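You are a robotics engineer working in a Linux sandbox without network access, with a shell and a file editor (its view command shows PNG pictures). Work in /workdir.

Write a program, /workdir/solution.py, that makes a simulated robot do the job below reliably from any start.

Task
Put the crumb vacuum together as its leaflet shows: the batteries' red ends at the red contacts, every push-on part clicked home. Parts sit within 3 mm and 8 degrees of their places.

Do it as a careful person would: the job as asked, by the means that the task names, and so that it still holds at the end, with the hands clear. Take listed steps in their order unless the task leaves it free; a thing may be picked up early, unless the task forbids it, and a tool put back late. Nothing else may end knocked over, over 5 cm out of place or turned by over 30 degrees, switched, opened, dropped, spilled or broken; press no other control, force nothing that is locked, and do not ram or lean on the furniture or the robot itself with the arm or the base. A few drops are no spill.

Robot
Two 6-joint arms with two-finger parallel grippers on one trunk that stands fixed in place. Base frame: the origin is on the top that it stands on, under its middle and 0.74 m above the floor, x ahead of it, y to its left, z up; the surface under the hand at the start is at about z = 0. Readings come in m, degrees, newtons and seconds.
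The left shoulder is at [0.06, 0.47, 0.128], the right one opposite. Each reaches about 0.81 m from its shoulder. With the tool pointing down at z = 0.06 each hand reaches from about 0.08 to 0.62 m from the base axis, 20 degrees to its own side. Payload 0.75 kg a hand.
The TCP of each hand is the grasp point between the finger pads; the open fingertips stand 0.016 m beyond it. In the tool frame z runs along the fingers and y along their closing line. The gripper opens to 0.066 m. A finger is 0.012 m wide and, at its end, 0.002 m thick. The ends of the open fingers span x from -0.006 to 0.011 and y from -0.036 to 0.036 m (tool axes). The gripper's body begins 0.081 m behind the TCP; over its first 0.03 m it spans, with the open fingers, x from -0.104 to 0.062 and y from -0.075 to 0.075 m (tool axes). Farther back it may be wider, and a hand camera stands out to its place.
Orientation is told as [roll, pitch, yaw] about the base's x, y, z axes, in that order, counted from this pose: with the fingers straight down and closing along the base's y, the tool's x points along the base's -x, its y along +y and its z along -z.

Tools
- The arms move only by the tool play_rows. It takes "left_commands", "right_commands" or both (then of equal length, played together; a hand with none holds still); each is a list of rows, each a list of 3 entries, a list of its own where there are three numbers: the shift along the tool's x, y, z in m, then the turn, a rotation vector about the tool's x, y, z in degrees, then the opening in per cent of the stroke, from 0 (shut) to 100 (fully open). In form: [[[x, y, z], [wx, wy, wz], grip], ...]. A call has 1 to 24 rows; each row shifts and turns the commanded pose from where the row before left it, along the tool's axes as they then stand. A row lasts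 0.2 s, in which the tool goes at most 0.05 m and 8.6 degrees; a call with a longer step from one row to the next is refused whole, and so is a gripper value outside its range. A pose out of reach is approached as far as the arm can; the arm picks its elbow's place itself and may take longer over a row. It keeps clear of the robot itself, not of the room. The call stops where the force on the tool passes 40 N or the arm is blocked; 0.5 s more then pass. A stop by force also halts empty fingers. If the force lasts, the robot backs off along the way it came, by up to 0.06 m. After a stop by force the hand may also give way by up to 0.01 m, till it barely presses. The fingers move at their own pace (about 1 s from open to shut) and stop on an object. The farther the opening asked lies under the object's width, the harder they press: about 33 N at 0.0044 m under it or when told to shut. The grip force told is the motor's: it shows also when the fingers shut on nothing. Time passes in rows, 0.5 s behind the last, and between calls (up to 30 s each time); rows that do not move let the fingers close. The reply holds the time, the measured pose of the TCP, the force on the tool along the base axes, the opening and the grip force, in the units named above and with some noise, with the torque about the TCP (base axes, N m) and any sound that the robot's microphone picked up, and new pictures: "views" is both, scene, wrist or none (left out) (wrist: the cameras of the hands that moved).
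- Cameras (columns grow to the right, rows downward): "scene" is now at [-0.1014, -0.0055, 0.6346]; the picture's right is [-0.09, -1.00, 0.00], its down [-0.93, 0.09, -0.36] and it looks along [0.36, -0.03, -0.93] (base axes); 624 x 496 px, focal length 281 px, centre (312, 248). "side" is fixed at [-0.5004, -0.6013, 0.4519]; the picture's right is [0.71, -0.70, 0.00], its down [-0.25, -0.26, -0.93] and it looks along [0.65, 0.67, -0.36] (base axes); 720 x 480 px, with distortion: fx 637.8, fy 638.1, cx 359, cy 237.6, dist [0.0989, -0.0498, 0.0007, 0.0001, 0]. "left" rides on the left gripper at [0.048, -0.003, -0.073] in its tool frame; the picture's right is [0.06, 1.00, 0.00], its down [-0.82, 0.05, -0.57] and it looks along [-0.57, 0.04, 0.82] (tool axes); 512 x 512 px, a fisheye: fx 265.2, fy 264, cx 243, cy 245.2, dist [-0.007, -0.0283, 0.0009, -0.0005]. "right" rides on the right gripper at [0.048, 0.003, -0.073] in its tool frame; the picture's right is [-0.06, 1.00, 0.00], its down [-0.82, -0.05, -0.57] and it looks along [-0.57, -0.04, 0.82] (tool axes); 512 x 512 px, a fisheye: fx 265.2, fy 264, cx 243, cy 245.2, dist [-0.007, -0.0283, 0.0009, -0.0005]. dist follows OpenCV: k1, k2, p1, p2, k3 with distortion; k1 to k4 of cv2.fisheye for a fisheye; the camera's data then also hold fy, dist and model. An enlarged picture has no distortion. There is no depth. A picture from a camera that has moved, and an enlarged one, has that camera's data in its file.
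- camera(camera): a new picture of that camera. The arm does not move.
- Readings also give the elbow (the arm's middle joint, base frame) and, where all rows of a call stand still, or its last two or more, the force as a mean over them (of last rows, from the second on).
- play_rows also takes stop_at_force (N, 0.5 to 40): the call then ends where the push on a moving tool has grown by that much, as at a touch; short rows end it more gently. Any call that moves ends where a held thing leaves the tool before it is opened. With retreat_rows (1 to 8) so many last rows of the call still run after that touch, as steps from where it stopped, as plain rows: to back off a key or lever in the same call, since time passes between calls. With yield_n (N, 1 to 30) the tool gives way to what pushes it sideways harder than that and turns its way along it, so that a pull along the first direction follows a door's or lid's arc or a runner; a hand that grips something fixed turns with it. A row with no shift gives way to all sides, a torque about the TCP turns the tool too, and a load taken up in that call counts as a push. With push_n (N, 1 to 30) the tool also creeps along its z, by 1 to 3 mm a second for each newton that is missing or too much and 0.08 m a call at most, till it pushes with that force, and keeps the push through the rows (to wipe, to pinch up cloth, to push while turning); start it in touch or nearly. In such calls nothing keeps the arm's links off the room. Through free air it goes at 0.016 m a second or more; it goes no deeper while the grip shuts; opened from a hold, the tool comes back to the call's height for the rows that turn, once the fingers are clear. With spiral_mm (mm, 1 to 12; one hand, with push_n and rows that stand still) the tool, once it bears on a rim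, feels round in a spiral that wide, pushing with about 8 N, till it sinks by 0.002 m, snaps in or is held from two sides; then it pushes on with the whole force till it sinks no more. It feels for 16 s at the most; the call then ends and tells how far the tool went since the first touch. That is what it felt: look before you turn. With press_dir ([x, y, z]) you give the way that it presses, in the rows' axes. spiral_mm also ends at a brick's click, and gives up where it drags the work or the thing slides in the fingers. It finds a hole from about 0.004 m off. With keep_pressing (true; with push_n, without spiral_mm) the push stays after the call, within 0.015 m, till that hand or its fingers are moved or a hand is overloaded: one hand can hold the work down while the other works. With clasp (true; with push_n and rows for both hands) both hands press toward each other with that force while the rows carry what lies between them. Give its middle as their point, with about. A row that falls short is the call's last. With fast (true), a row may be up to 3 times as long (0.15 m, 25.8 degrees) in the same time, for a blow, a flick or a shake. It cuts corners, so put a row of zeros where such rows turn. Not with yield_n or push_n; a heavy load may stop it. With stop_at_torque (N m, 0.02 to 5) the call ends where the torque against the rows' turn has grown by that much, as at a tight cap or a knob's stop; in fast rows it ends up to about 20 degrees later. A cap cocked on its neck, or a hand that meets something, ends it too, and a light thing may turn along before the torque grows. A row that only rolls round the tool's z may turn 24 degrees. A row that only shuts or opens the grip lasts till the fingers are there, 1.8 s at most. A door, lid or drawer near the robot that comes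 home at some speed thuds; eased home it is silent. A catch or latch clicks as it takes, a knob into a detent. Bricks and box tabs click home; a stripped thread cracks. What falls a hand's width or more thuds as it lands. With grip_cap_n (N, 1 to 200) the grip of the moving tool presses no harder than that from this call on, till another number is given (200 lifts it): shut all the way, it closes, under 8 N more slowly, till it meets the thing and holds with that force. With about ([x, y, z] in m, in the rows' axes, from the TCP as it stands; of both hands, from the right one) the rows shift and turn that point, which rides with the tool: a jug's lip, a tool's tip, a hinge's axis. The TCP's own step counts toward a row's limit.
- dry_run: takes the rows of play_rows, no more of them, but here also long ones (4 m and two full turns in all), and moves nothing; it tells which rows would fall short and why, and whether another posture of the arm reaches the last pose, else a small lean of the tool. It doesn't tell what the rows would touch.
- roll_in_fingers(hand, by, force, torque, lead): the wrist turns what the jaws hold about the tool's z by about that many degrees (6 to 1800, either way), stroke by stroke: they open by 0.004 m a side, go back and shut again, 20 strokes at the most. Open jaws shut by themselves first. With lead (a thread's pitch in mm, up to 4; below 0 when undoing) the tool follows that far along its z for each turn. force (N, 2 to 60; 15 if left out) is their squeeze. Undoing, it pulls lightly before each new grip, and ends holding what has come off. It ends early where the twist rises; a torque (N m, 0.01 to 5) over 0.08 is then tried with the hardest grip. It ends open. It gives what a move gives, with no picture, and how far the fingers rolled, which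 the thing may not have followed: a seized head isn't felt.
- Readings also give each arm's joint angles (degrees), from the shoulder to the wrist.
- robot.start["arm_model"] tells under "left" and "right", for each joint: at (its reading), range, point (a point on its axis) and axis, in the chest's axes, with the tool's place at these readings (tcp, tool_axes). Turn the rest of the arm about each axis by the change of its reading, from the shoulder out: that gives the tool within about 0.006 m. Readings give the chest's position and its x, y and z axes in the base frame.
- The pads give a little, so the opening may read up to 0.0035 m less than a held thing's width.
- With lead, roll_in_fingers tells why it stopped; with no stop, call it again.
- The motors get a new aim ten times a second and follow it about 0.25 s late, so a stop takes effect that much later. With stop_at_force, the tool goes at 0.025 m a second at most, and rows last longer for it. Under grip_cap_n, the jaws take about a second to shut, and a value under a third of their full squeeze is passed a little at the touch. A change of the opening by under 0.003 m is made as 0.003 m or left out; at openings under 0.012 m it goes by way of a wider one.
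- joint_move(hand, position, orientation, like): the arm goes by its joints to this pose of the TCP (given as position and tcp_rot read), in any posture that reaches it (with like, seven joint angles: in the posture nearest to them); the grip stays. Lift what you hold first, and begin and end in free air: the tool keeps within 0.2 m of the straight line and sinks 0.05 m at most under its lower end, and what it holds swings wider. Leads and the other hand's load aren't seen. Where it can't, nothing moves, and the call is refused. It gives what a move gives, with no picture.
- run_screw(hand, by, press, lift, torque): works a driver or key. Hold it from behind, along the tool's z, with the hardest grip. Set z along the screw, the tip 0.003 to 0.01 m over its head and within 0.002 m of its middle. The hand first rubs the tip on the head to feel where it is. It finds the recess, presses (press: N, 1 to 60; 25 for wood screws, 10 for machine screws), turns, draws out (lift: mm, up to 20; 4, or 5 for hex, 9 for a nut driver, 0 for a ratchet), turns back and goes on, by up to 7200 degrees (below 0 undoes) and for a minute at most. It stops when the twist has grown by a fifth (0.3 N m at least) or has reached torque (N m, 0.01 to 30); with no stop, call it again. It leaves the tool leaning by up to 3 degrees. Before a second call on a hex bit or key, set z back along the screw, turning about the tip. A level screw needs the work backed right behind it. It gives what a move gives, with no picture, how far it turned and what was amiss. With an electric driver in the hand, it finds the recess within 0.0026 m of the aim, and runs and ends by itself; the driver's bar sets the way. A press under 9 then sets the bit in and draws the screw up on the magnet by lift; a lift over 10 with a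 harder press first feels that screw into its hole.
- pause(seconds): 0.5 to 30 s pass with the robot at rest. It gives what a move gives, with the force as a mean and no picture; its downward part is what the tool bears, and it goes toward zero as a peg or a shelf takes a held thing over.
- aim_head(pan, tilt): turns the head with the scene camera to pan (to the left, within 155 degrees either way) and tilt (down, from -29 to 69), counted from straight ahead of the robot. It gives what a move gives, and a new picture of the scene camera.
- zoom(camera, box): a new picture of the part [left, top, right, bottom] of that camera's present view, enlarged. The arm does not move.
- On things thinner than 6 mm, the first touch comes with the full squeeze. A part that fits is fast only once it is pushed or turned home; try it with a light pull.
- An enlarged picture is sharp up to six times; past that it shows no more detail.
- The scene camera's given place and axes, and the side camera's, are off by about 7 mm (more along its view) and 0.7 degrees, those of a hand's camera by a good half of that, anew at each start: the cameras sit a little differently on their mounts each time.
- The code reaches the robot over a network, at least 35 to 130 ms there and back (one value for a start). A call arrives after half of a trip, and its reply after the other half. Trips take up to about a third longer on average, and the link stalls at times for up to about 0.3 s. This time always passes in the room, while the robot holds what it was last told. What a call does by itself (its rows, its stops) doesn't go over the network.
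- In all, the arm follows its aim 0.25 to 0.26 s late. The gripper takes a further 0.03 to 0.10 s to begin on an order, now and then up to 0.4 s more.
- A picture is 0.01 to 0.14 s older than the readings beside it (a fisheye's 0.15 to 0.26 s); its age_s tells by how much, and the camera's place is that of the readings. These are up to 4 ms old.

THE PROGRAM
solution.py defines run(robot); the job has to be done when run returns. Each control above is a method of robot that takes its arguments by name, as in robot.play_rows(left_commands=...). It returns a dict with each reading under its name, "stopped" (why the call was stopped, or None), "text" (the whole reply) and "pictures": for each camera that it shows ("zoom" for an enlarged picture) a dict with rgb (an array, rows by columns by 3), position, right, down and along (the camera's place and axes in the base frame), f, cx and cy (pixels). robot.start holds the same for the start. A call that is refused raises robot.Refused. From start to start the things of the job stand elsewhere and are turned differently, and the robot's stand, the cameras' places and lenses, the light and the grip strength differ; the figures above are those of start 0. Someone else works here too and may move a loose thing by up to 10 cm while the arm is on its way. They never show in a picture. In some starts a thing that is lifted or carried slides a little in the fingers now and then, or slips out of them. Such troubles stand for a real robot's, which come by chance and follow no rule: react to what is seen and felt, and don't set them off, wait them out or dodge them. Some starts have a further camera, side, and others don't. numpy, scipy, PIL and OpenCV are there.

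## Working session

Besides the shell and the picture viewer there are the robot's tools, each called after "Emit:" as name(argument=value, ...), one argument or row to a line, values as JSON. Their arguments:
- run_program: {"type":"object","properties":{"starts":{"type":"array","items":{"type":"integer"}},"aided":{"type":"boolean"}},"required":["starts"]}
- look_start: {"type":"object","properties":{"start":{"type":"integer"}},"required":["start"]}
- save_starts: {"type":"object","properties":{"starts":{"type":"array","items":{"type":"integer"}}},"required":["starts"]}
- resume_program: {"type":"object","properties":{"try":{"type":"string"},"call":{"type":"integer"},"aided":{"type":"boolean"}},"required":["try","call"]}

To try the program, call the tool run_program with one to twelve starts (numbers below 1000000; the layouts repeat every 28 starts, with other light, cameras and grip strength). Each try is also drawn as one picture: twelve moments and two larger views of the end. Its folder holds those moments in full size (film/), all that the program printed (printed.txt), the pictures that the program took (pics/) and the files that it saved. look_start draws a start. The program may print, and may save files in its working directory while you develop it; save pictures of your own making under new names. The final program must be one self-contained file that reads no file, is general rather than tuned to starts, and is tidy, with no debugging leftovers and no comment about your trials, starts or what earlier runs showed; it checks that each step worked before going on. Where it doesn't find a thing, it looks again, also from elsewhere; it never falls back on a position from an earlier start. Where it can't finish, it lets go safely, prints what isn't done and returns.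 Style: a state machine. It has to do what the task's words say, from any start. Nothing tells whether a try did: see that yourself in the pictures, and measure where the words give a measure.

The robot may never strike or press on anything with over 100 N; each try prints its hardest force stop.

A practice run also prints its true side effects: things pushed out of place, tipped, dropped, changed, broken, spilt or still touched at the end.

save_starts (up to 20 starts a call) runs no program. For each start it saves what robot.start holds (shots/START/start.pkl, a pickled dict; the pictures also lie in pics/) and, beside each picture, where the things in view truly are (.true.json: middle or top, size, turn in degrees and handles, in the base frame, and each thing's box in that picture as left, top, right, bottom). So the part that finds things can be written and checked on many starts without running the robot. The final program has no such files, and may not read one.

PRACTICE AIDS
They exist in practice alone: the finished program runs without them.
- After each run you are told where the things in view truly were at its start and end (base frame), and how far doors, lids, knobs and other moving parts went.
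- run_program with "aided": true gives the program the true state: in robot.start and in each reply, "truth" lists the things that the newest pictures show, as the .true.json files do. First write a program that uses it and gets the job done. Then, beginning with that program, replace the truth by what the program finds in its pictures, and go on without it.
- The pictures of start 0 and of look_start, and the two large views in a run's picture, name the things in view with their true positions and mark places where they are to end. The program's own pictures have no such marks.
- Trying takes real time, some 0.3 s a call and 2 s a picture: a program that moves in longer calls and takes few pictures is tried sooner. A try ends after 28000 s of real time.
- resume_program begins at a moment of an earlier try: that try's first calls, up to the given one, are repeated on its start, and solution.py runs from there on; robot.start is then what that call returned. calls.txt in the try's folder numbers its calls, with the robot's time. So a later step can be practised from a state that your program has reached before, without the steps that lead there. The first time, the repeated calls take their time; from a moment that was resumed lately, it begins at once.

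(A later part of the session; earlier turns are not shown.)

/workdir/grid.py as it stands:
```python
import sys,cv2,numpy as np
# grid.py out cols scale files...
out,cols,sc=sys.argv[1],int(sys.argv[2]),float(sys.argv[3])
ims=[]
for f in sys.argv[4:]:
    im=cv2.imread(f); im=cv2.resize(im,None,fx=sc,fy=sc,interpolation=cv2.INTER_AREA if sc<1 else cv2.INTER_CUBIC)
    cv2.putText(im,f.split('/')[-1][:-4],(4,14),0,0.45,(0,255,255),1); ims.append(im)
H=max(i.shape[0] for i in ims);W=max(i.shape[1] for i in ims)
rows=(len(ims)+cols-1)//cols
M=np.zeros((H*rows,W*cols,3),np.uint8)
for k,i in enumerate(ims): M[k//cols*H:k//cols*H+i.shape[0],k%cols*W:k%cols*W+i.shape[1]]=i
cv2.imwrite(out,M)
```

```bash
cd /workdir; cat > dev/base.py <<'E'
import numpy as np, cv2, pickle
from scipy.spatial.transform import Rotation as Ro
np.set_printoptions(precision=4,suppress=True,linewidth=160)
R0=np.diag([-1.,1,-1])
def rot(rpy): return Ro.from_euler('xyz',rpy,degrees=True).as_matrix()@R0
def rpy(R): return Ro.from_matrix(R@R0).as_euler('xyz',degrees=True)
def proj(c,P):
    d=np.array(P)-c['position']
    x,y,z=d@c['right'],d@c['down'],d@c['along']
    if c.get('model')=='fisheye':
        r=np.hypot(x,y); t=np.arctan2(r,z); k=c['dist']; td=t*(1+k[0]*t**2+k[1]*t**4+k[2]*t**6+k[3]*t**8)
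        return c['cx']+c['f']*td*x/r, c['cy']+c['fy']*td*y/r
    return c['cx']+c['f']*x/z, c['cy']+c['f']*y/z
def things(r):
    t=r['truth']; t=t['things'] if isinstance(t,dict) else t
    return {x['name']:x for x in t}
LOG=[]
class Arm:
    def __init__(s,robot,side):
        s.robot=robot; s.side=side; s.grip=100; s.take(robot.start); s.cp=s.p.copy(); s.cR=s.R.copy()
    def take(s,r):
        s.r=r; s.p=np.array(r[s.side+'_position']); s.R=rot(r[s.side+'_tcp_rot']); s.F=np.array(r[s.side+'_wrist_force']); s.w=r[s.side+'_gripper_width']
        LOG.append({k:v for k,v in r.items() if k not in('pictures','truth')})
    def jm(s,p,o):
        s.take(s.robot.joint_move(hand=s.side,position=list(map(float,p)),orientation=list(map(float,o)))); s.cp=np.array(p,float); s.cR=rot(o); return s.r
    def go(s,p=None,R=None,grip=None,step=0.03,hold=0,**kw):
        p=s.cp if p is None else np.array(p,float); R=s.cR if R is None else R
        if grip is not None: s.grip=grip
        rv=Ro.from_matrix(s.cR.T@R).as_rotvec(degrees=True)
        n=int(max(1,np.ceil(np.linalg.norm(p-s.cp)/step),np.ceil(np.linalg.norm(rv)/8)))
        rows=[]; Rk=s.cR; dR=Ro.from_rotvec(rv/n,degrees=True).as_matrix()
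        for k in range(n):
            rows.append([(Rk.T@(p-s.cp)/n).tolist(),(rv/n).tolist(),s.grip]); Rk=Rk@dR
        rows+=[[[0,0,0],[0,0,0],s.grip]]*hold
        for k in range(0,len(rows),24):
            s.take(s.robot.play_rows(**{s.side+'_commands':rows[k:k+24]},**kw))
        s.cp=p.copy(); s.cR=R
        return s.r
    def show(s,tag=''):
        print(tag,'t',s.r['time'],'cmd',s.cp,rpy(s.cR).round(1),'err',((s.p-s.cp)*1000).round(1),(rpy(s.R)-rpy(s.cR)).round(1),'F',s.F,'w',s.w,s.r['stopped'] or '')
E
cat > dev/e1.py <<'E'
def run(robot):
    T=things(robot.start)
    L=Arm(robot,'left'); R=Arm(robot,'right')
    R.jm([0.28,-0.42,0.25],[0,0,0])
    L.jm([0.25,0.15,0.15],[0,0,0]); L.show('jm')
    r=robot.dry_run(left_commands=[[[0,0,0],[0,0,0],100]]); print(r['text'],list(r))
    r=robot.dry_run(left_commands=[[[-0.8,0,0],[0,0,0],100]]); print(r['text'])
    L.go(hold=2); L.show('hold')
    L.go(hold=2); L.show('hold')
    for ax in range(3):
        for sg in (1,-1):
            for k in range(8):
                p=L.cp.copy(); p[ax]+=sg*0.001; L.go(p); L.show('ax%d'%ax)
    for n,A in [('dust pot',L),('mesh filter',L),('fan housing',L),('fan wheel',L),('inlet valve',L),('battery deck',R),('top shell',R),('push button',R),('small motor',R),('red-tipped battery',R)]:
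        t=T[n]; c=np.array(t['centre']); top=t['foot_top_z'][1]
        if n=='battery deck': L.go([0.28,0.42,0.25])
        A.go([A.cp[0],A.cp[1],0.13])
        A.go([c[0],c[1],0.13])
        r=A.go([c[0],c[1],top+0.04],hold=2,views='wrist'); A.show(n)
        cam=r['pictures'][A.side]; u,v=proj(cam,c); h=t['size'][0]/np.linalg.norm(c-cam['position'])*265*0.8+30
        r=robot.zoom(camera=A.side,box=[int(max(0,u-h)),int(max(0,v-h)),int(u+h),int(v+h)])
        print(r['text'],{k:(v if k!='rgb' else v.shape) for k,v in r['pictures']['zoom'].items()})
    print(A.r['text'])
E
cat dev/base.py dev/e1.py > solution.py
```

```text
(no output)
```

Emit:
run_program(
  starts=[0],
  aided=true,
)

```text
start 0: the program ran to its end; ended at 94 s after 95 calls; force stops 0; side effects: none; picture: runs/005_start0/film.png
truly, at the start (base frame, m): dust pot middle [0.231, 0.002, 0.021], turned 79.0 degrees; mesh filter middle [0.197, 0.175, 0.01], turned 61.0 degrees; fan wheel middle [0.082, 0.256, 0.013], turned 76.0 degrees; small motor middle [0.017, -0.262, 0.012], turned 48.0 degrees; red-tipped battery middle [0.102, -0.158, 0.011], turned -87.0 degrees; red-tipped battery middle [0.105, -0.208, 0.011], turned -87.0 degrees; inlet valve middle [0.045, 0.151, 0.009], turned 132.0 degrees; fan housing middle [0.215, 0.32, 0.02], turned -87.0 degrees; battery deck middle [0.237, -0.179, 0.019], turned -87.0 degrees; top shell middle [0.244, -0.303, 0.029], turned -87.0 degrees; push button middle [0.075, -0.334, 0.014], turned -117.0 degrees; crumb vacuum leaflet middle [0.464, 0.071, 0.133], turned -95.0 degrees; green parts tray middle [0.181, -0.244, 0.011], turned -87.0 degrees; green parts tray middle [0.158, 0.255, 0.007], turned -87.0 degrees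; yellow cloth middle [0.319, -0.551, 0.019], its own corners [[0.415, -0.625, 0.001], [0.371, -0.531, 0.001], [0.205, -0.461, 0.001], [0.344, -0.548, 0.047]], 27% lying open
truly, at the end (base frame, m): dust pot middle [0.231, 0.002, 0.021], turned 79.0 degrees; mesh filter middle [0.197, 0.175, 0.01], turned 61.0 degrees; fan wheel middle [0.082, 0.256, 0.013], turned 76.0 degrees; small motor middle [0.017, -0.262, 0.012], turned 48.0 degrees; red-tipped battery middle [0.102, -0.158, 0.011], turned -87.0 degrees; red-tipped battery middle [0.105, -0.208, 0.011], turned -87.0 degrees; inlet valve middle [0.045, 0.151, 0.009], turned 132.0 degrees; fan housing middle [0.215, 0.32, 0.02], turned -87.0 degrees; battery deck middle [0.237, -0.179, 0.019], turned -87.0 degrees; top shell middle [0.244, -0.303, 0.029], turned -87.0 degrees; push button middle [0.075, -0.334, 0.014], turned -117.0 degrees; green parts tray middle [0.181, -0.244, 0.011], turned -87.0 degrees; green duster middle [0.298, 0.554, 0.013], its own corners [[0.252, 0.494, 0.006], [0.265, 0.502, 0.013], [0.239, 0.519, 0.007], [0.295, 0.487, 0.013]], 29% lying open; green parts tray middle [0.158, 0.255, 0.007], turned -87.0 degrees; yellow cloth middle [0.319, -0.551, 0.019], its own corners [[0.415, -0.625, 0.001], [0.371, -0.531, 0.001], [0.205, -0.461, 0.001], [0.344, -0.548, 0.047]], 27% lying open; crumb vacuum leaflet middle [0.464, 0.071, 0.133], turned -95.0 degrees
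 [-0.1  0.3 -0.1] F [0.5 1.6 3.4] w 0.066 
0.45 times; it has an f, cx and cy of its own {'position': array([ 0.1948, -0.2991,  0.1662]), 'right': array([ 0.061 ,  0.9981, -0.0013]), 'down': array([ 0.819 , -0.0494,  0.5716]), 'along': array([ 0.5705, -0.0358, -0.8205]), 'f': 119.4, 'cx': 255.8, 'cy': 255.8, 'age_s': 0.216, 'rgb': (512, 512, 3)}
push button t 85.0 cmd [ 0.075 -0.334  0.064] [0. 0. 0.] err [ 1.1 -0.2 43. ] [-0.1  0.  -0.1] F [2.  0.4 3.4] w 0.066 
3.70 times; it has an f, cx and cy of its own {'position': array([ 0.0279, -0.3311,  0.1797]), 'right': array([0.0605, 0.9981, 0.0001]), 'down': array([ 0.8163, -0.0495,  0.5755]), 'along': array([ 0.5745, -0.0348, -0.8178]), 'f': 980.9, 'cx': 258.0, 'cy': 628.4, 'age_s': 0.186, 'rgb': (512, 512, 3)}
small motor t 89.5 cmd [ 0.017 -0.262  0.067] [0. 0. 0.] err [ 0.2  0.2 42.3] [-0.1  0.  -0.2] F [0.5 1.2 3.2] w 0.066 
3.66 times; it has an f, cx and cy of its own {'position': array([-0.031 , -0.2587,  0.1821]), 'right': array([ 0.0632,  0.998 , -0.0008]), 'down': array([ 0.8158, -0.0512,  0.576 ]), 'along': array([ 0.5749, -0.037 , -0.8174]), 'f': 970.6, 'cx': 258.0, 'cy': 627.2, 'age_s': 0.191, 'rgb': (512, 512, 3)}
red-tipped battery t 93.9 cmd [ 0.105 -0.208  0.059] [0. 0. 0.] err [ 0.  -0.4 42.3] [-0.2  0.  -0.2] F [0.1 0.5 3.7] w 0.066 
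4.62 times; it has an f, cx and cy of its own {'position': array([ 0.0569, -0.2054,  0.1737]), 'right': array([ 0.0633,  0.998 , -0.0029]), 'down': array([ 0.8162, -0.0501,  0.5756]), 'along': array([ 0.5743, -0.0389, -0.8177]), 'f': 1225.5, 'cx': 253.3, 'cy': 695.3, 'age_s': 0.209, 'rgb': (512, 512, 3)}
time: 93.9
left_position: [0.2782, 0.4189, 0.2456]
left_tcp_rot: [0.2, 0.8, 0.1]
left_wrist_force: [-1.8, -0.4, -1.3]
left_mean force: [-1.85, -0.56, -0.93]
left_moment: [0.03, -0.04, 0.09]
left_gripper_width: 0.066
left_gripper_force: 0.1
left_joint angles: [13.2, -24.9, 0.0, 111.0, 0.0, 94.7, 13.2]
left_elbow: [-0.0101, 0.4869, 0.425]
right_position: [0.105, -0.2084, 0.1013]
right_tcp_rot: [-0.2, 0.0, -0.2]
right_wrist_force: [0.1, 0.5, 3.7]
right_mean force: [0.62, 1.03, 2.95]
right_moment: [-0.08, -0.06, 0.01]
right_gripper_width: 0.066
right_gripper_force: 0.1
right_joint angles: [80.2, -11.7, 0.0, 128.1, 0.1, 63.9, 80.4]
right_elbow: [0.0603, -0.473, 0.4341]
right joints allow a turn about the tool's z of: [90.0, -250.0]
chest position: [-0.0001, 0.0001, 0.1281]
chest axes: [[1.0, 0.0, 0.0], [0.0, 1.0, 0.0], [0.0, 0.0, 1.0]]
head pan, tilt: [-5.3, 68.8]
```

```bash
cd /workdir; grep -v "times;" runs/005_start0/printed.txt | head -90 | cut -c1-220
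```

```text
jm t 3.3 cmd [0.25 0.15 0.15] [0. 0. 0.] err [ 1.3  0.7 -9.2] [ 1.2  1.  -0.2] F [ 5.7 -7.6  0.9] w 0.066 
every row is in reach ['stopped', 'text', 'every row is in reach', 'truth', 'pictures']
left hand would fall short: row 1 (row 1: the arm is stretched; short by 0.527 m and 0.0 degrees; no clear posture reaches the last pose from here)
hold t 4.7 cmd [0.25 0.15 0.15] [0. 0. 0.] err [ 1.   1.  -9.3] [ 1.2  1.  -0.2] F [ 4.6 -7.6  0.4] w 0.066 
hold t 6.0 cmd [0.25 0.15 0.15] [0. 0. 0.] err [ 0.9  1.1 -9.3] [ 1.2  1.  -0.2] F [ 3.8 -6.8  0.3] w 0.066 
ax0 t 6.8 cmd [0.251 0.15  0.15 ] [0. 0. 0.] err [ 0.   0.9 -9.3] [ 1.1  1.  -0.2] F [ 4.1 -7.8  1. ] w 0.066 
ax0 t 7.6 cmd [0.252 0.15  0.15 ] [0. 0. 0.] err [-1.1  1.  -9.4] [ 1.2  1.  -0.2] F [ 2.4 -4.8 -0.1] w 0.066 
ax0 t 8.5 cmd [0.253 0.15  0.15 ] [0. 0. 0.] err [-2.1  1.1 -9.3] [ 1.1  1.  -0.2] F [ 1.4 -3.2 -0.2] w 0.066 
ax0 t 9.3 cmd [0.254 0.15  0.15 ] [0. 0. 0.] err [-3.   1.1 -9.3] [ 1.1  1.  -0.1] F [ 0.2 -1.7 -0.9] w 0.066 
ax0 t 10.1 cmd [0.255 0.15  0.15 ] [0. 0. 0.] err [-3.2  2.  -9.2] [1.2 1.  0. ] F [-1.7  1.4 -1.3] w 0.066 
ax0 t 11.0 cmd [0.256 0.15  0.15 ] [0. 0. 0.] err [-3.8  2.4 -9. ] [1.3 1.  0.1] F [-4.2  4.1 -3. ] w 0.066 
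ax0 t 11.8 cmd [0.257 0.15  0.15 ] [0. 0. 0.] err [-4.3  2.5 -8.8] [1.2 1.  0.1] F [-3.3  4.6 -3.1] w 0.066 
ax0 t 12.6 cmd [0.258 0.15  0.15 ] [0. 0. 0.] err [-4.   2.6 -8.1] [1.2 0.9 0.1] F [-2.9  5.2 -3. ] w 0.066 
ax0 t 13.5 cmd [0.257 0.15  0.15 ] [0. 0. 0.] err [-2.9  2.6 -7.9] [1.1 0.9 0.1] F [-2.8  2.2 -1.6] w 0.066 
ax0 t 14.3 cmd [0.256 0.15  0.15 ] [0. 0. 0.] err [-1.9  2.5 -7.9] [1.1 0.9 0.1] F [-0.5  1.2 -1.3] w 0.066 
ax0 t 15.1 cmd [0.255 0.15  0.15 ] [0. 0. 0.] err [-0.8  2.4 -7.8] [1.1 0.9 0.1] F [-0.7  2.  -1.2] w 0.066 
ax0 t 15.9 cmd [0.254 0.15  0.15 ] [0. 0. 0.] err [-0.3  2.1 -7.7] [ 1.1  0.9 -0. ] F [ 1.3 -0.2 -0.7] w 0.066 
ax0 t 16.8 cmd [0.253 0.15  0.15 ] [0. 0. 0.] err [ 0.7  1.9 -7.8] [ 1.1  0.9 -0. ] F [ 3.4 -2.   0.7] w 0.066 
ax0 t 17.6 cmd [0.252 0.15  0.15 ] [0. 0. 0.] err [ 0.8  1.5 -7.6] [ 1.1  0.9 -0.1] F [ 4.1 -4.7  0.7] w 0.066 
ax0 t 18.4 cmd [0.251 0.15  0.15 ] [0. 0. 0.] err [ 1.   1.3 -7.7] [ 1.1  0.9 -0.1] F [ 3.8 -4.6  2.2] w 0.066 
ax0 t 19.3 cmd [0.25 0.15 0.15] [0. 0. 0.] err [ 1.2  0.8 -7.5] [ 1.1  0.9 -0.1] F [ 4.  -4.5  0.9] w 0.066 
ax1 t 20.1 cmd [0.25  0.151 0.15 ] [0. 0. 0.] err [ 0.9  0.5 -8.9] [ 1.3  1.  -0.1] F [ 5.7 -7.   1. ] w 0.066 
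ax1 t 20.9 cmd [0.25  0.152 0.15 ] [0. 0. 0.] err [ 0.3  0.3 -9.3] [ 1.3  1.  -0.1] F [ 4.4 -6.8 -0.1] w 0.066 
ax1 t 21.8 cmd [0.25  0.153 0.15 ] [0. 0. 0.] err [ 0.2 -0.6 -8.6] [ 1.2  0.9 -0.1] F [ 4.3 -6.3  0.3] w 0.066 
ax1 t 22.6 cmd [0.25  0.154 0.15 ] [0. 0. 0.] err [-0.8  0.  -9.2] [ 1.3  1.  -0.1] F [ 3.7 -8.4  0.6] w 0.066 
ax1 t 23.4 cmd [0.25  0.155 0.15 ] [0. 0. 0.] err [-0.8 -0.9 -9.3] [ 1.3  1.  -0.1] F [ 4.  -8.2  0.7] w 0.066 
ax1 t 24.3 cmd [0.25  0.156 0.15 ] [0. 0. 0.] err [-1.4 -0.6 -9.2] [ 1.3  1.  -0.1] F [ 4.7 -7.6  1. ] w 0.066 
ax1 t 25.1 cmd [0.25  0.157 0.15 ] [0. 0. 0.] err [-1.7 -1.1 -9.7] [ 1.3  1.  -0.1] F [ 3.2 -8.4  1.6] w 0.066 
ax1 t 25.9 cmd [0.25  0.158 0.15 ] [0. 0. 0.] err [-1.9 -0.7 -9.5] [1.3 1.  0. ] F [ 3.4 -8.   0.3] w 0.066 
ax1 t 26.8 cmd [0.25  0.157 0.15 ] [0. 0. 0.] err [-1.9  0.4 -9.5] [1.3 1.  0. ] F [ 1.3 -5.4 -1.2] w 0.066 
ax1 t 27.6 cmd [0.25  0.156 0.15 ] [0. 0. 0.] err [-1.9  1.5 -9.4] [1.3 1.  0. ] F [ 2.3 -3.2 -1.9] w 0.066 
ax1 t 28.4 cmd [0.25  0.155 0.15 ] [0. 0. 0.] err [-2.   2.6 -9.3] [1.4 1.  0. ] F [ 0.5  0.2 -1.6] w 0.066 
ax1 t 29.3 cmd [0.25  0.154 0.15 ] [0. 0. 0.] err [-2.   3.5 -9.3] [1.4 1.  0. ] F [-0.6  3.2 -1.9] w 0.066 
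ax1 t 30.1 cmd [0.25  0.153 0.15 ] [0. 0. 0.] err [-1.9  4.4 -9.1] [1.3 1.  0. ] F [-0.9  2.6 -1.4] w 0.066 
ax1 t 30.9 cmd [0.25  0.152 0.15 ] [0. 0. 0.] err [-1.7  5.1 -8.6] [1.3 0.9 0. ] F [-2.1  6.6 -3.1] w 0.066 
ax1 t 31.8 cmd [0.25  0.151 0.15 ] [0. 0. 0.] err [-1.7  4.5 -6.7] [ 1.1  0.8 -0.1] F [-2.2  6.8 -2.1] w 0.066 
ax1 t 32.6 cmd [0.25 0.15 0.15] [0. 0. 0.] err [-1.7  5.4 -7. ] [ 1.1  0.8 -0.1] F [-3.4  7.6 -2.3] w 0.066 
ax2 t 33.4 cmd [0.25  0.15  0.151] [0. 0. 0.] err [-1.3  4.9 -7.1] [ 1.1  0.8 -0.1] F [-3.5  7.1 -2.1] w 0.066 
ax2 t 34.2 cmd [0.25  0.15  0.152] [0. 0. 0.] err [-1.   4.  -7.1] [ 1.   0.8 -0.1] F [-3.2  7.  -1.9] w 0.066 
ax2 t 35.1 cmd [0.25  0.15  0.153] [0. 0. 0.] err [-1.3  4.1 -8. ] [ 1.1  0.8 -0.1] F [-2.5  5.  -2.6] w 0.066 
ax2 t 35.9 cmd [0.25  0.15  0.154] [0. 0. 0.] err [-1.3  4.  -8.9] [ 1.1  0.8 -0.1] F [-2.2  6.1 -2.6] w 0.066 
ax2 t 36.8 cmd [0.25  0.15  0.155] [0. 0. 0.] err [-1.3  4.2 -8.9] [ 1.2  0.9 -0.1] F [-3.   6.7 -2.7] w 0.066 
ax2 t 37.6 cmd [0.25  0.15  0.156] [0. 0. 0.] err [-1.2  4.5 -9.2] [ 1.2  0.9 -0.1] F [-3.1  4.9 -3. ] w 0.066 
ax2 t 38.4 cmd [0.25  0.15  0.157] [0. 0. 0.] err [-0.8  4.  -8.6] [ 1.2  0.9 -0.1] F [-2.6  5.8 -2.6] w 0.066 
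ax2 t 39.2 cmd [0.25  0.15  0.158] [0. 0. 0.] err [-1.   4.1 -9.4] [ 1.3  0.9 -0.1] F [-2.8  5.7 -2.9] w 0.066 
ax2 t 40.1 cmd [0.25  0.15  0.157] [0. 0. 0.] err [-0.9  4.  -8.2] [ 1.3  0.9 -0.1] F [-1.3  4.1 -1.3] w 0.066 
ax2 t 40.9 cmd [0.25  0.15  0.156] [0. 0. 0.] err [-0.8  3.2 -7.3] [ 1.1  0.8 -0.1] F [-1.5  2.7 -1.3] w 0.066 
ax2 t 41.8 cmd [0.25  0.15  0.155] [0. 0. 0.] err [-0.5  2.5 -6.2] [ 1.   0.7 -0.1] F [-0.3  1.6  1.5] w 0.066 
ax2 t 42.6 cmd [0.25  0.15  0.154] [0. 0. 0.] err [-0.3  2.  -5.3] [ 0.8  0.6 -0.1] F [-0.3  1.6  0.5] w 0.066 
ax2 t 43.4 cmd [0.25  0.15  0.153] [0. 0. 0.] err [ 0.1  1.5 -4.4] [ 0.6  0.5 -0.2] F [0.3 0.7 1.9] w 0.066 
ax2 t 44.2 cmd [0.25  0.15  0.152] [0. 0. 0.] err [ 0.4  1.  -3.6] [ 0.5  0.4 -0.2] F [ 1.  -0.7  3.3] w 0.066 
ax2 t 45.1 cmd [0.25  0.15  0.151] [0. 0. 0.] err [ 0.4  1.  -2.8] [ 0.5  0.4 -0.2] F [ 1.2 -0.5  2.7] w 0.066 
ax2 t 45.9 cmd [0.25 0.15 0.15] [0. 0. 0.] err [ 0.6  0.6 -2.2] [ 0.4  0.4 -0.2] F [ 1.1 -1.7  3.1] w 0.066 
dust pot t 49.9 cmd [0.231 0.002 0.082] [0. 0. 0.] err [-0.3  1.1 -4.1] [ 0.6  0.4 -0.3] F [ 0.7 -1.2  3.4] w 0.066 
mesh filter t 54.5 cmd [0.197 0.175 0.057] [0. 0. 0.] err [-2.2 -0.5 -1.7] [0.3 0.3 0. ] F [-0.6 -1.3  3. ] w 0.066 
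fan housing t 58.9 cmd [0.215 0.32  0.076] [0. 0. 0.] err [-2.   0.3 -1.2] [0.2 0.3 0. ] F [-0.6 -1.4  2.7] w 0.066 
fan wheel t 63.4 cmd [0.082 0.256 0.061] [0. 0. 0.] err [-0.4  0.2 -0.9] [ 0.3  0.2 -0.3] F [ 0.2 -1.5  3.2] w 0.066 
inlet valve t 67.8 cmd [0.045 0.151 0.054] [0. 0. 0.] err [-0.2  0.7 -1.6] [ 0.4  0.1 -0.3] F [-0.4 -1.   2.7] w 0.066 
battery deck t 76.7 cmd [ 0.237 -0.179  0.073] [0. 0. 0.] err [ 0.3 -0.7 -1.6] [-0.3  0.2 -0.1] F [-0.1  1.2  3.8] w 0.066 
top shell t 81.0 cmd [ 0.244 -0.303  0.094] [0. 0. 0.] err [-1.3  0.8 -0.8] [-0.1  0.3 -0.1] F [0.5 1.6 3.4] w 0.066 
push button t 85.0 cmd [ 0.075 -0.334  0.064] [0. 0. 0.] err [ 1.1 -0.2 43. ] [-0.1  0.  -0.1] F [2.  0.4 3.4] w 0.066 
small motor t 89.5 cmd [ 0.017 -0.262  0.067] [0. 0. 0.] err [ 0.2  0.2 42.3] [-0.1  0.  -0.2] F [0.5 1.2 3.2] w 0.066 
red-tipped battery t 93.9 cmd [ 0.105 -0.208  0.059] [0. 0. 0.] err [ 0.  -0.4 42.3] [-0.2  0.  -0.2] F [0.1 0.5 3.7] w 0.066 
time: 93.9
left_position: [0.2782, 0.4189, 0.2456]
left_tcp_rot: [0.2, 0.8, 0.1]
left_wrist_force: [-1.8, -0.4, -1.3]
left_mean force: [-1.85, -0.56, -0.93]
left_moment: [0.03, -0.04, 0.09]
left_gripper_width: 0.066
left_gripper_force: 0.1
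left_joint angles: [13.2, -24.9, 0.0, 111.0, 0.0, 94.7, 13.2]
left_elbow: [-0.0101, 0.4869, 0.425]
right_position: [0.105, -0.2084, 0.1013]
right_tcp_rot: [-0.2, 0.0, -0.2]
right_wrist_force: [0.1, 0.5, 3.7]
right_mean force: [0.62, 1.03, 2.95]
right_moment: [-0.08, -0.06, 0.01]
right_gripper_width: 0.066
right_gripper_force: 0.1
right_joint angles: [80.2, -11.7, 0.0, 128.1, 0.1, 63.9, 80.4]
right_elbow: [0.0603, -0.473, 0.4341]
right joints allow a turn about the tool's z of: [90.0, -250.0]
chest position: [-0.0001, 0.0001, 0.1281]
chest axes: [[1.0, 0.0, 0.0], [0.0, 1.0, 0.0], [0.0, 0.0, 1.0]]
head pan, tilt: [-5.3, 68.8]
```

```bash
cd /workdir; p=runs/005_start0/pics; ls $p | grep png | tr '\n' ' '; python3 grid.py v/a.png 4 0.75 $(ls $p/*.png | tail -20)
```

```text
000_left.png 000_right.png 000_scene.png 000_side.png 065_left.png 066_zoom.png 070_left.png 071_zoom.png 075_left.png 076_zoom.png 079_left.png 081_zoom.png 084_left.png 085_zoom.png 090_right.png 092_zoom.png 095_right.png 096_zoom.png 100_right.png 101_zoom.png 105_right.png 106_zoom.png 109_right.png 111_zoom.png 
```

View /workdir/v/a.png

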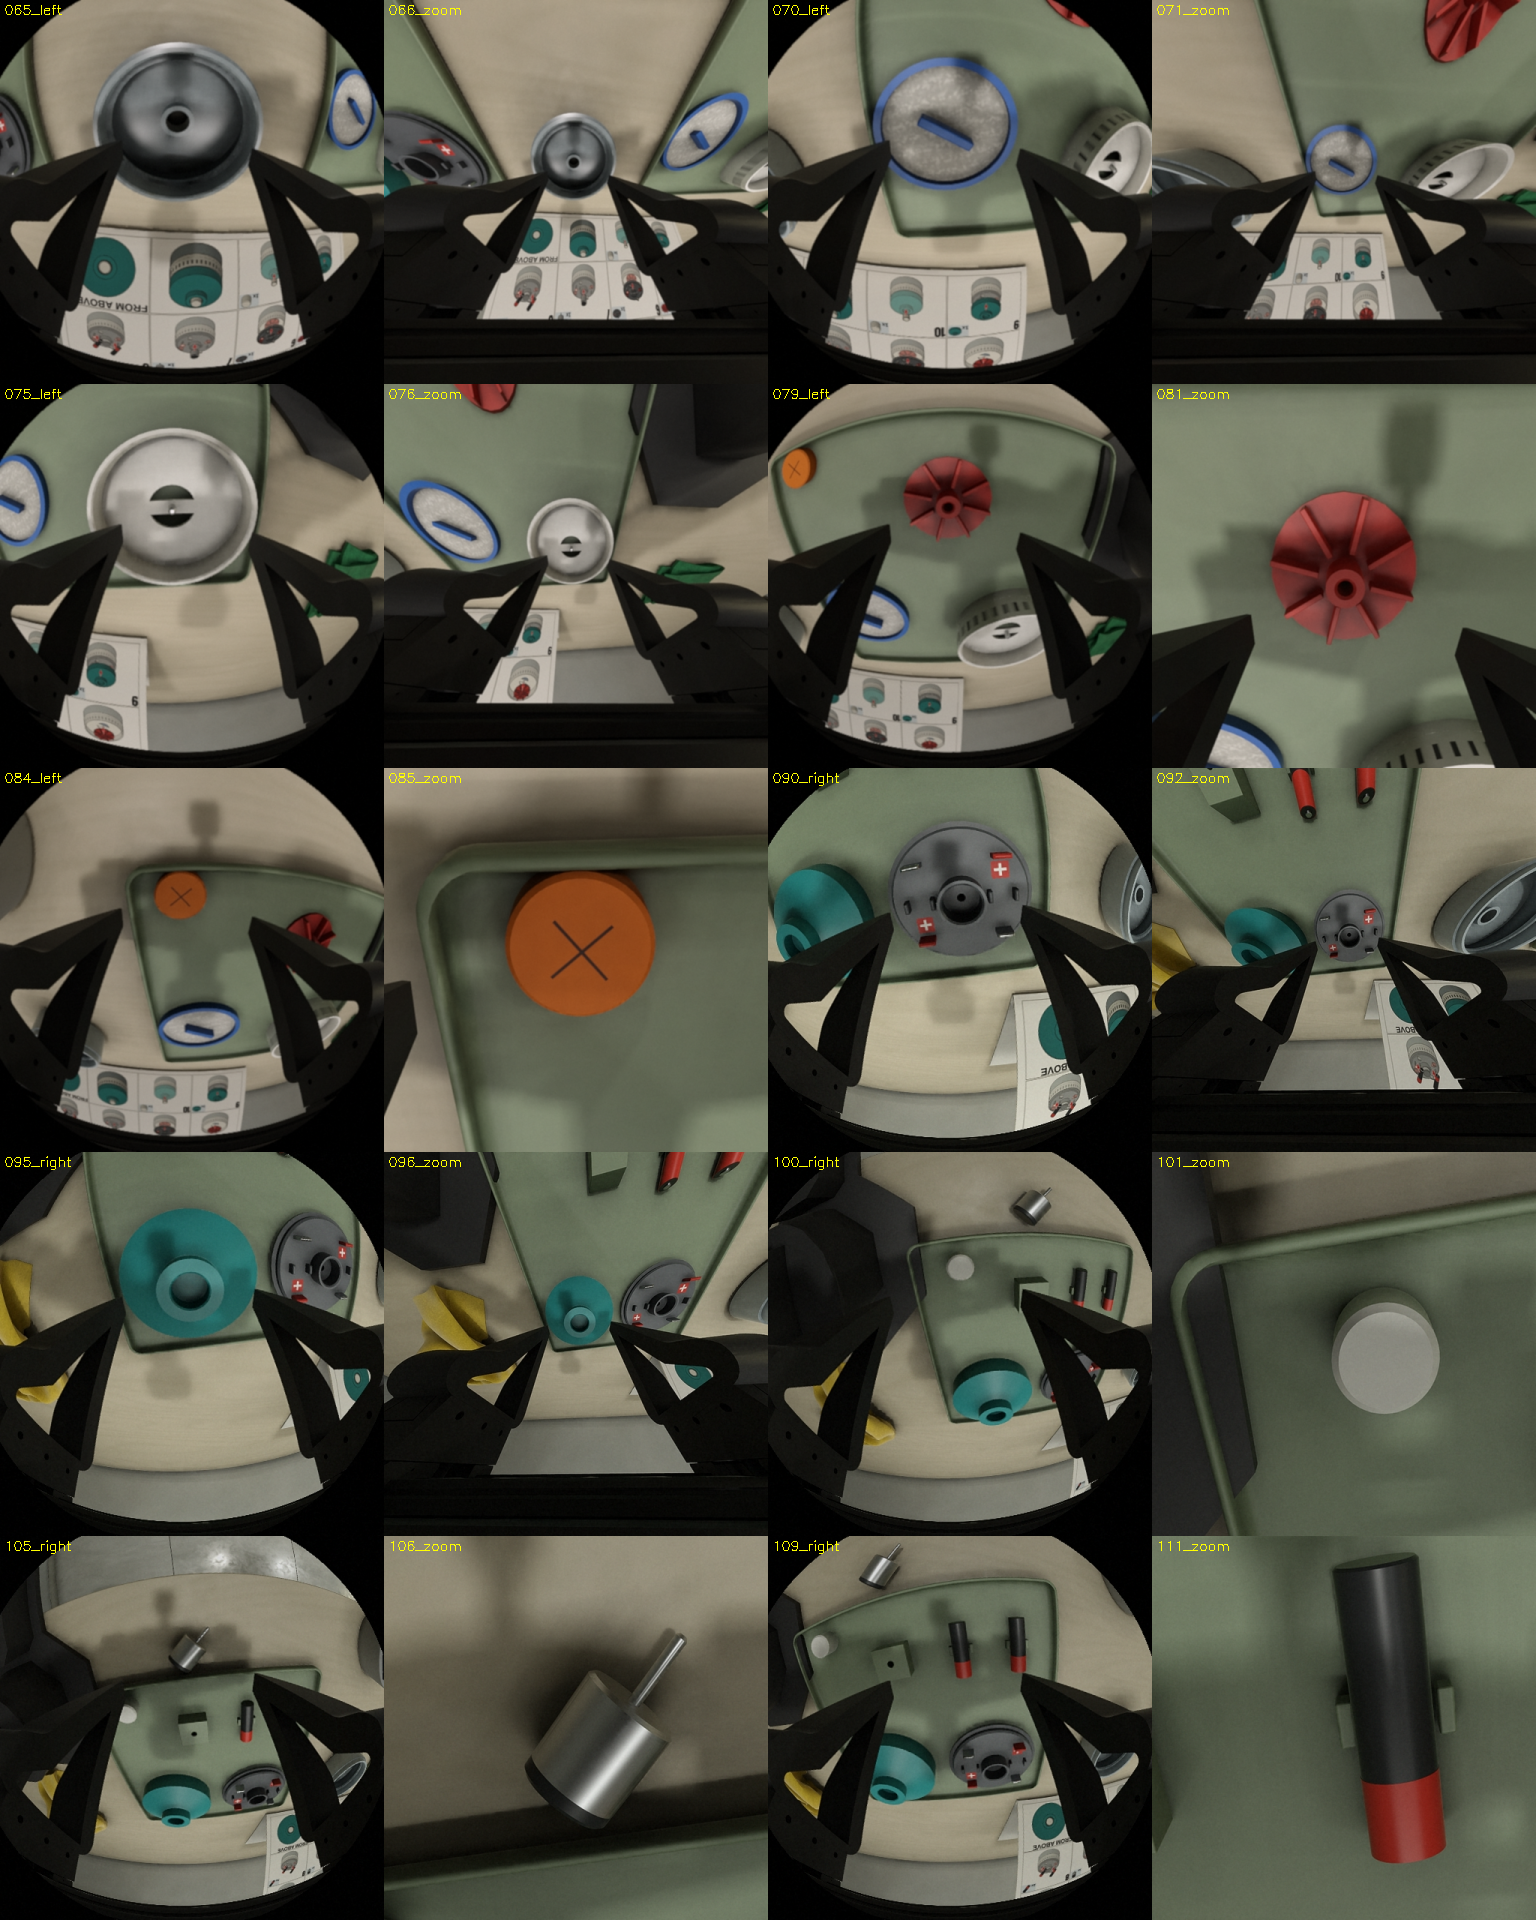

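```bash
cd /workdir; python3 - <<'E'
s=open('dev/base.py').read()
s=s.replace("""        LOG.append(""","""        ex=[l for l in r['text'].split('\\n') if not l.startswith(('time:','left_','right_','chest','head pan')) and 'joints allow' not in l]
        if ex: print('   >>',r['time'],ex)
        LOG.append(""")
s+='''
PICS=[]
def keep(tag,r,cam,A=None):
    p=dict(r['pictures'][cam]); p['tag']=tag
    if A is not None: p['reading']={k:v for k,v in A.r.items() if k not in('pictures','truth','text')}; p['cmd']=(A.cp.copy(),A.cR.copy()); p['side']=A.side
    if 'truth' in r: p['truth']=r['truth']
    PICS.append(p); return p
def dump():
    pickle.dump((PICS,LOG),open('data.pkl','wb'))
def zoom_at(robot,name,cam,c,rad):
    u,v=proj(cam,c); h=rad/np.linalg.norm(np.array(c)-cam['position'])*cam['f']
    return robot.zoom(camera=name,box=[int(max(0,u-h)),int(max(0,v-h)),int(u+h+1),int(v+h+1)])
'''
open('dev/base.py','w').write(s)
E
cat > dev/e2.py <<'E'
def run(robot):
    T=things(robot.start)
    L=Arm(robot,'left'); R=Arm(robot,'right')
    R.jm([0.28,-0.42,0.25],[0,0,0])
    L.jm([0.28,0.42,0.25],[0,0,0])
    r=robot.camera(camera='scene'); sc=keep('scene',r,'scene')
    names=['dust pot','mesh filter','fan housing','fan wheel','inlet valve','battery deck','top shell','push button','small motor','red-tipped battery']
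    for n in names:
        keep('scene '+n,zoom_at(robot,'scene',sc,T[n]['centre'],0.09),'zoom')
        keep('side '+n,zoom_at(robot,'side',robot.start['pictures']['side'],T[n]['centre'],0.065),'zoom')
    for n,A in zip(names,[L]*5+[R]*5):
        t=T[n]; c=np.array(t['centre']); top=t['foot_top_z'][1]
        if n=='battery deck': L.jm([0.28,0.42,0.25],[0,0,0])
        for yaw,pitch,dist in ((0,0,0.19),(0,20,0.2),(0,-20,0.2)):
            if c[0]<0.15: yaw=(60 if A is L else -60)
            if pitch<0 and c[0]<0.15: continue
            Rr=rot([0,pitch,yaw]); p=c-Rr@(np.array([0.048,0,-0.073])+dist*np.array([-0.57,0,0.82]))
            try: A.jm(p,[0,pitch,yaw])
            except robot.Refused as e: print(n,pitch,e); continue
            r=A.go(hold=1,views='wrist'); A.show(n)
            cam=keep('raw '+n,r,A.side,A)
            keep('zoom '+n,zoom_at(robot,A.side,cam,c,max(t['size'])*0.6+0.012),'zoom',A)
    R.jm([0.2,-0.3,0.15],[0,0,0])
    R.go([0.075,-0.334,0.15]); R.show()
    print(robot.dry_run(right_commands=[[[0,0,0.13],[0,0,0],100]])['text'])
    R.go([0.075,-0.334,0.06]); R.show(); print(R.r['text'])
    dump()
E
cat dev/base.py dev/e2.py > solution.py
```

```text
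(no output)
```

Emit:
run_program(
  starts=[0,13],
  aided=true,
)

```text
start 0: the program ran to its end; ended at 80 s after 103 calls; force stops 0; side effects: none; picture: runs/006_start0/film.png
truly, at the start (base frame, m): dust pot middle [0.231, 0.002, 0.021], turned 79.0 degrees; mesh filter middle [0.197, 0.175, 0.01], turned 61.0 degrees; fan wheel middle [0.082, 0.256, 0.013], turned 76.0 degrees; small motor middle [0.017, -0.262, 0.012], turned 48.0 degrees; red-tipped battery middle [0.102, -0.158, 0.011], turned -87.0 degrees; red-tipped battery middle [0.105, -0.208, 0.011], turned -87.0 degrees; inlet valve middle [0.045, 0.151, 0.009], turned 132.0 degrees; fan housing middle [0.215, 0.32, 0.02], turned -87.0 degrees; battery deck middle [0.237, -0.179, 0.019], turned -87.0 degrees; top shell middle [0.244, -0.303, 0.029], turned -87.0 degrees; push button middle [0.075, -0.334, 0.014], turned -117.0 degrees; crumb vacuum leaflet middle [0.464, 0.071, 0.133], turned -95.0 degrees; green parts tray middle [0.181, -0.244, 0.011], turned -87.0 degrees; green parts tray middle [0.158, 0.255, 0.007], turned -87.0 degrees; yellow cloth middle [0.319, -0.551, 0.019], its own corners [[0.415, -0.625, 0.001], [0.371, -0.531, 0.001], [0.205, -0.461, 0.001], [0.344, -0.548, 0.047]], 27% lying open
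truly, at the end (base frame, m): dust pot middle [0.231, 0.002, 0.021], turned 79.0 degrees; mesh filter middle [0.197, 0.175, 0.01], turned 61.0 degrees; fan wheel middle [0.082, 0.256, 0.013], turned 76.0 degrees; small motor middle [0.017, -0.262, 0.012], turned 48.0 degrees; red-tipped battery middle [0.102, -0.158, 0.011], turned -87.0 degrees; red-tipped battery middle [0.105, -0.208, 0.011], turned -87.0 degrees; inlet valve middle [0.045, 0.151, 0.009], turned 132.0 degrees; fan housing middle [0.215, 0.32, 0.02], turned -87.0 degrees; battery deck middle [0.237, -0.179, 0.019], turned -87.0 degrees; top shell middle [0.244, -0.303, 0.029], turned -87.0 degrees; push button middle [0.075, -0.334, 0.014], turned -117.0 degrees; green parts tray middle [0.181, -0.244, 0.011], turned -87.0 degrees; green duster middle [0.298, 0.554, 0.013], its own corners [[0.252, 0.494, 0.006], [0.265, 0.502, 0.013], [0.239, 0.519, 0.007], [0.295, 0.487, 0.013]], 29% lying open; green parts tray middle [0.158, 0.255, 0.007], turned -87.0 degrees; yellow cloth middle [0.319, -0.551, 0.019], its own corners [[0.415, -0.625, 0.001], [0.371, -0.531, 0.001], [0.205, -0.461, 0.001], [0.344, -0.548, 0.047]], 27% lying open; crumb vacuum leaflet middle [0.464, 0.071, 0.133], turned -95.0 degrees
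303   0.1371] [ 0. 20.  0.] err [-3.6 -2.9 -4.7] [-1.   0.7 -0.4] F [-5.6 -3.6 -2.5] w 0.066 
top shell t 60.2 cmd [ 0.1509 -0.303   0.0919] [  0. -20.   0.] err [-0.5 -1.4 -1.9] [-0.5  0.3 -0. ] F [1.  5.2 0. ] w 0.066 
push button t 63.0 cmd [ 0.0448 -0.2818  0.0968] [  0.   0. -60.] err [ 2.  -5.3 -5.1] [-0.2 -0.9  0.1] F [ 2.  -5.3 -1.8] w 0.066 
push button t 65.5 cmd [ 0.0596 -0.3072  0.1221] [  0.  20. -60.] err [ 0.1 -0.9 -1.2] [-0.  -0.6  0.1] F [-0.5  4.2  2.6] w 0.066 
small motor t 68.3 cmd [-0.0132 -0.2098  0.0948] [  0.   0. -60.] err [ 2.8 -5.5 -5.2] [-0.6 -1.2  0.2] F [ 2.5 -4.7 -0.6] w 0.066 
small motor t 70.7 cmd [ 0.0016 -0.2352  0.1201] [  0.  20. -60.] err [ 0.  -1.3 -3.1] [-0.1 -0.7 -0. ] F [-1.8  5.4  0.7] w 0.066 
red-tipped battery t 73.3 cmd [ 0.0748 -0.1558  0.0938] [  0.   0. -60.] err [-0.7 -5.6 -5.9] [-0.7 -0.9  0.2] F [-0.1 -6.4 -1.9] w 0.066 
red-tipped battery t 75.7 cmd [ 0.0896 -0.1812  0.1191] [  0.  20. -60.] err [-0.9 -1.3 -4.4] [-0.6 -1.   0. ] F [0.7 6.  1. ] w 0.066 
 t 79.2 cmd [ 0.075 -0.334  0.15 ] [0. 0. 0.] err [ 1.3 -0.3 -2. ] [-0.3  0.   0.2] F [0.9 3.2 3.3] w 0.066 
right hand would fall short: row 1 (row 1: the arm would meet the robot's body; short by 0.088 m and 0.0 degrees; no clear posture reaches the last pose from here)
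   >> 80.4 ["right hand out of reach, approached as far as the arm can: row 2 (row 2: the arm would meet the robot's body; short by 0.019 m and 0.0 degrees)"]
 t 80.4 cmd [ 0.075 -0.334  0.06 ] [0. 0. 0.] err [ 1.  -0.8 48.5] [-0.2 -0.1  0.1] F [2.2 1.  3.8] w 0.066 
time: 80.4
left_position: [0.2795, 0.4197, 0.2453]
left_tcp_rot: [0.0, 1.0, 0.0]
left_wrist_force: [0.9, 0.2, -1.3]
left_moment: [-0.06, -0.01, 0.06]
left_gripper_width: 0.066
left_gripper_force: 0.0
left_joint angles: [12.7, -24.6, 0.0, 110.9, 0.2, 94.7, 12.7]
left_elbow: [-0.009, 0.4859, 0.4261]
right_position: [0.076, -0.3348, 0.1085]
right_tcp_rot: [-0.2, -0.1, 0.1]
right_wrist_force: [2.2, 1.0, 3.8]
right_moment: [-0.05, -0.06, 0.1]
right_gripper_width: 0.066
right_gripper_force: 0.0
right_joint angles: [83.4, -40.7, 0.0, 147.4, 0.0, 73.5, 83.2]
right_elbow: [0.043, -0.62, 0.394]
right hand out of reach, approached as far as the arm can: row 2 (row 2: the arm would meet the robot's body; short by 0.019 m and 0.0 degrees)
right joints allow a turn about the tool's z of: [90.0, -260.0]
chest position: [-0.0001, 0.0001, 0.1281]
chest axes: [[1.0, 0.0, 0.0], [0.0, 1.0, 0.0], [0.0, 0.0, 1.0]]
head pan, tilt: [-5.3, 68.8]

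start 13: the program ran to its end; ended at 79 s after 102 calls; force stops 0; side effects: none; picture: runs/006_start13/film.png
truly, at the start (base frame, m): dust pot middle [0.189, 0.017, 0.021], turned 85.0 degrees; mesh filter middle [0.179, 0.177, 0.01], turned -88.0 degrees; fan wheel middle [0.069, 0.295, 0.013], turned 43.0 degrees; small motor middle [0.154, -0.363, 0.022], turned 110.0 degrees; red-tipped battery middle [0.104, -0.146, 0.011], turned -84.0 degrees; red-tipped battery middle [0.109, -0.196, 0.011], turned -84.0 degrees; inlet valve middle [0.093, 0.179, 0.009], turned 8.0 degrees; fan housing middle [0.174, 0.301, 0.02], turned -88.0 degrees; battery deck middle [0.243, -0.15, 0.019], turned 27.0 degrees; top shell middle [0.252, -0.283, 0.029], turned -84.0 degrees; push button middle [0.113, -0.296, 0.014], turned 100.0 degrees; crumb vacuum leaflet middle [0.457, 0.029, 0.133], turned -87.0 degrees; green parts tray middle [0.186, -0.228, 0.011], turned -84.0 degrees; green parts tray middle [0.117, 0.237, 0.007], turned -88.0 degrees; yellow cloth middle [0.319, -0.551, 0.019], its own corners [[0.415, -0.625, 0.001], [0.371, -0.531, 0.001], [0.205, -0.461, 0.001], [0.344, -0.548, 0.047]], 27% lying open; blue parts tray middle [0.338, -0.14, -0.22], turned -90.0 degrees
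truly, at the end (base frame, m): dust pot middle [0.189, 0.017, 0.021], turned 85.0 degrees; mesh filter middle [0.179, 0.177, 0.01], turned -88.0 degrees; fan wheel middle [0.069, 0.295, 0.013], turned 43.0 degrees; small motor middle [0.154, -0.363, 0.022], turned 110.0 degrees; red-tipped battery middle [0.104, -0.146, 0.011], turned -84.0 degrees; red-tipped battery middle [0.109, -0.196, 0.011], turned -84.0 degrees; inlet valve middle [0.093, 0.179, 0.009], turned 8.0 degrees; fan housing middle [0.174, 0.301, 0.02], turned -88.0 degrees; battery deck middle [0.243, -0.15, 0.019], turned 27.0 degrees; top shell middle [0.252, -0.283, 0.029], turned -84.0 degrees; push button middle [0.113, -0.296, 0.014], turned 100.0 degrees; green parts tray middle [0.186, -0.228, 0.011], turned -84.0 degrees; green duster middle [0.298, 0.554, 0.013], its own corners [[0.252, 0.494, 0.006], [0.265, 0.502, 0.013], [0.239, 0.519, 0.007], [0.295, 0.487, 0.013]], 29% lying open; yellow cloth middle [0.319, -0.551, 0.019], its own corners [[0.415, -0.625, 0.001], [0.371, -0.531, 0.001], [0.205, -0.461, 0.001], [0.344, -0.548, 0.047]], 27% lying open; green parts tray middle [0.117, 0.237, 0.007], turned -88.0 degrees; blue parts tray middle [0.338, -0.4, -0.222], turned -90.0 degrees
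 cmd [ 0.2211 -0.283   0.1371] [ 0. 20.  0.] err [-4.3 -2.7 -4.9] [-1.1  0.6 -0.1] F [-4.9 -3.8 -2.3] w 0.0659 
top shell t 60.1 cmd [ 0.1589 -0.283   0.0919] [  0. -20.   0.] err [ 0.  -1.5 -2.6] [-1.   0.5  0.1] F [ 2.9  5.4 -0.2] w 0.0659 
push button t 62.8 cmd [ 0.0828 -0.2438  0.0968] [  0.   0. -60.] err [ 1.2 -5.3 -5.1] [-0.4 -0.9  0. ] F [ 0.1 -5.3 -2.8] w 0.0659 
push button t 65.2 cmd [ 0.0976 -0.2692  0.1221] [  0.  20. -60.] err [-1.  -0.9 -2.6] [-0.6 -0.4 -0.2] F [0.8 5.4 1.7] w 0.0659 
small motor 0 it found no way there; nothing moved
small motor t 68.3 cmd [ 0.1231 -0.363   0.1301] [ 0. 20.  0.] err [-3.6 -2.1 -4.2] [-0.9  0.7 -0.5] F [-2.9  0.  -2.9] w 0.0659 
small motor -20 it found no way there; nothing moved
red-tipped battery t 71.8 cmd [ 0.0788 -0.1438  0.0938] [  0.   0. -60.] err [ 0.8 -5.5 -5.7] [-0.6 -1.   0.1] F [ 0.8 -7.7 -2.2] w 0.0659 
red-tipped battery t 74.2 cmd [ 0.0936 -0.1692  0.1191] [  0.  20. -60.] err [-1.2 -1.2 -5.7] [-0.9 -1.  -0.1] F [0.3 6.9 0. ] w 0.0659 
 t 77.7 cmd [ 0.075 -0.334  0.15 ] [0. 0. 0.] err [ 2.   0.1 -0.9] [-0.3 -0.2 -0.2] F [1.1 2.9 2.9] w 0.0659 
right hand would fall short: row 1 (row 1: the arm would meet the robot's body; short by 0.087 m and 0.0 degrees; no clear posture reaches the last pose from here)
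   >> 78.9 ["right hand out of reach, approached as far as the arm can: row 2 (row 2: the arm would meet the robot's body; short by 0.017 m and 0.0 degrees)"]
 t 78.9 cmd [ 0.075 -0.334  0.06 ] [0. 0. 0.] err [ 1.8 -1.6 48.1] [-0.1 -0.2 -0.3] F [0.2 0.5 4. ] w 0.0659 
time: 78.9
left_position: [0.2791, 0.4198, 0.2452]
left_tcp_rot: [0.0, 0.8, 0.2]
left_wrist_force: [0.6, -1.1, -0.5]
left_moment: [-0.01, -0.01, 0.07]
left_gripper_width: 0.0659
left_gripper_force: 0.1
left_joint angles: [12.8, -24.8, 0.0, 111.1, 0.2, 94.6, 12.9]
left_elbow: [-0.01, 0.4858, 0.425]
right_position: [0.0768, -0.3356, 0.1081]
right_tcp_rot: [-0.1, -0.2, -0.3]
right_wrist_force: [0.2, 0.5, 4.0]
right_moment: [-0.04, 0.04, -0.05]
right_gripper_width: 0.0659
right_gripper_force: 0.0
right_joint angles: [83.1, -41.0, 0.0, 147.6, -0.2, 73.4, 83.5]
right_elbow: [0.0418, -0.621, 0.3939]
right hand out of reach, approached as far as the arm can: row 2 (row 2: the arm would meet the robot's body; short by 0.017 m and 0.0 degrees)
right joints allow a turn about the tool's z of: [90.0, -250.0]
chest position: [-0.0, -0.0002, 0.128]
chest axes: [[1.0, 0.0, 0.0], [0.0, 1.0, 0.0], [0.0, 0.0, 1.0]]
head pan, tilt: [-0.1, 65.6]
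```

```bash
cd /workdir; ls runs/006_start0; cat > show.py <<'E'
import sys,pickle,cv2,numpy as np,re
# show.py run regex cols size
P,_=pickle.load(open(sys.argv[1]+'/data.pkl','rb'))
cols=int(sys.argv[3]); S=int(sys.argv[4])
ims=[]
for i,p in enumerate(P):
    if re.search(sys.argv[2],'%d:%s'%(i,p['tag'])):
        im=p['rgb'][...,::-1]; s=S/max(im.shape[:2]); im=cv2.resize(im,None,fx=s,fy=s,interpolation=cv2.INTER_AREA if s<1 else cv2.INTER_CUBIC)
        im=(255*(im/255.)**0.8).astype(np.uint8)
        cv2.putText(im,'%d %s'%(i,p['tag']),(4,14),0,0.45,(0,255,255),1); ims.append(im)
H=max(i.shape[0] for i in ims);W=max(i.shape[1] for i in ims)
rows=(len(ims)+cols-1)//cols
M=np.zeros((H*rows,W*cols,3),np.uint8)
for k,i in enumerate(ims): M[k//cols*H:k//cols*H+i.shape[0],k%cols*W:k%cols*W+i.shape[1]]=i
cv2.imwrite('v/a.png',M)
E
python3 show.py runs/006_start0 'zoom (dust|fan h|battery deck|top)' 3 500
```

```text
calls.txt
data.pkl
film
film.png
pics
printed.txt
solution.py
```

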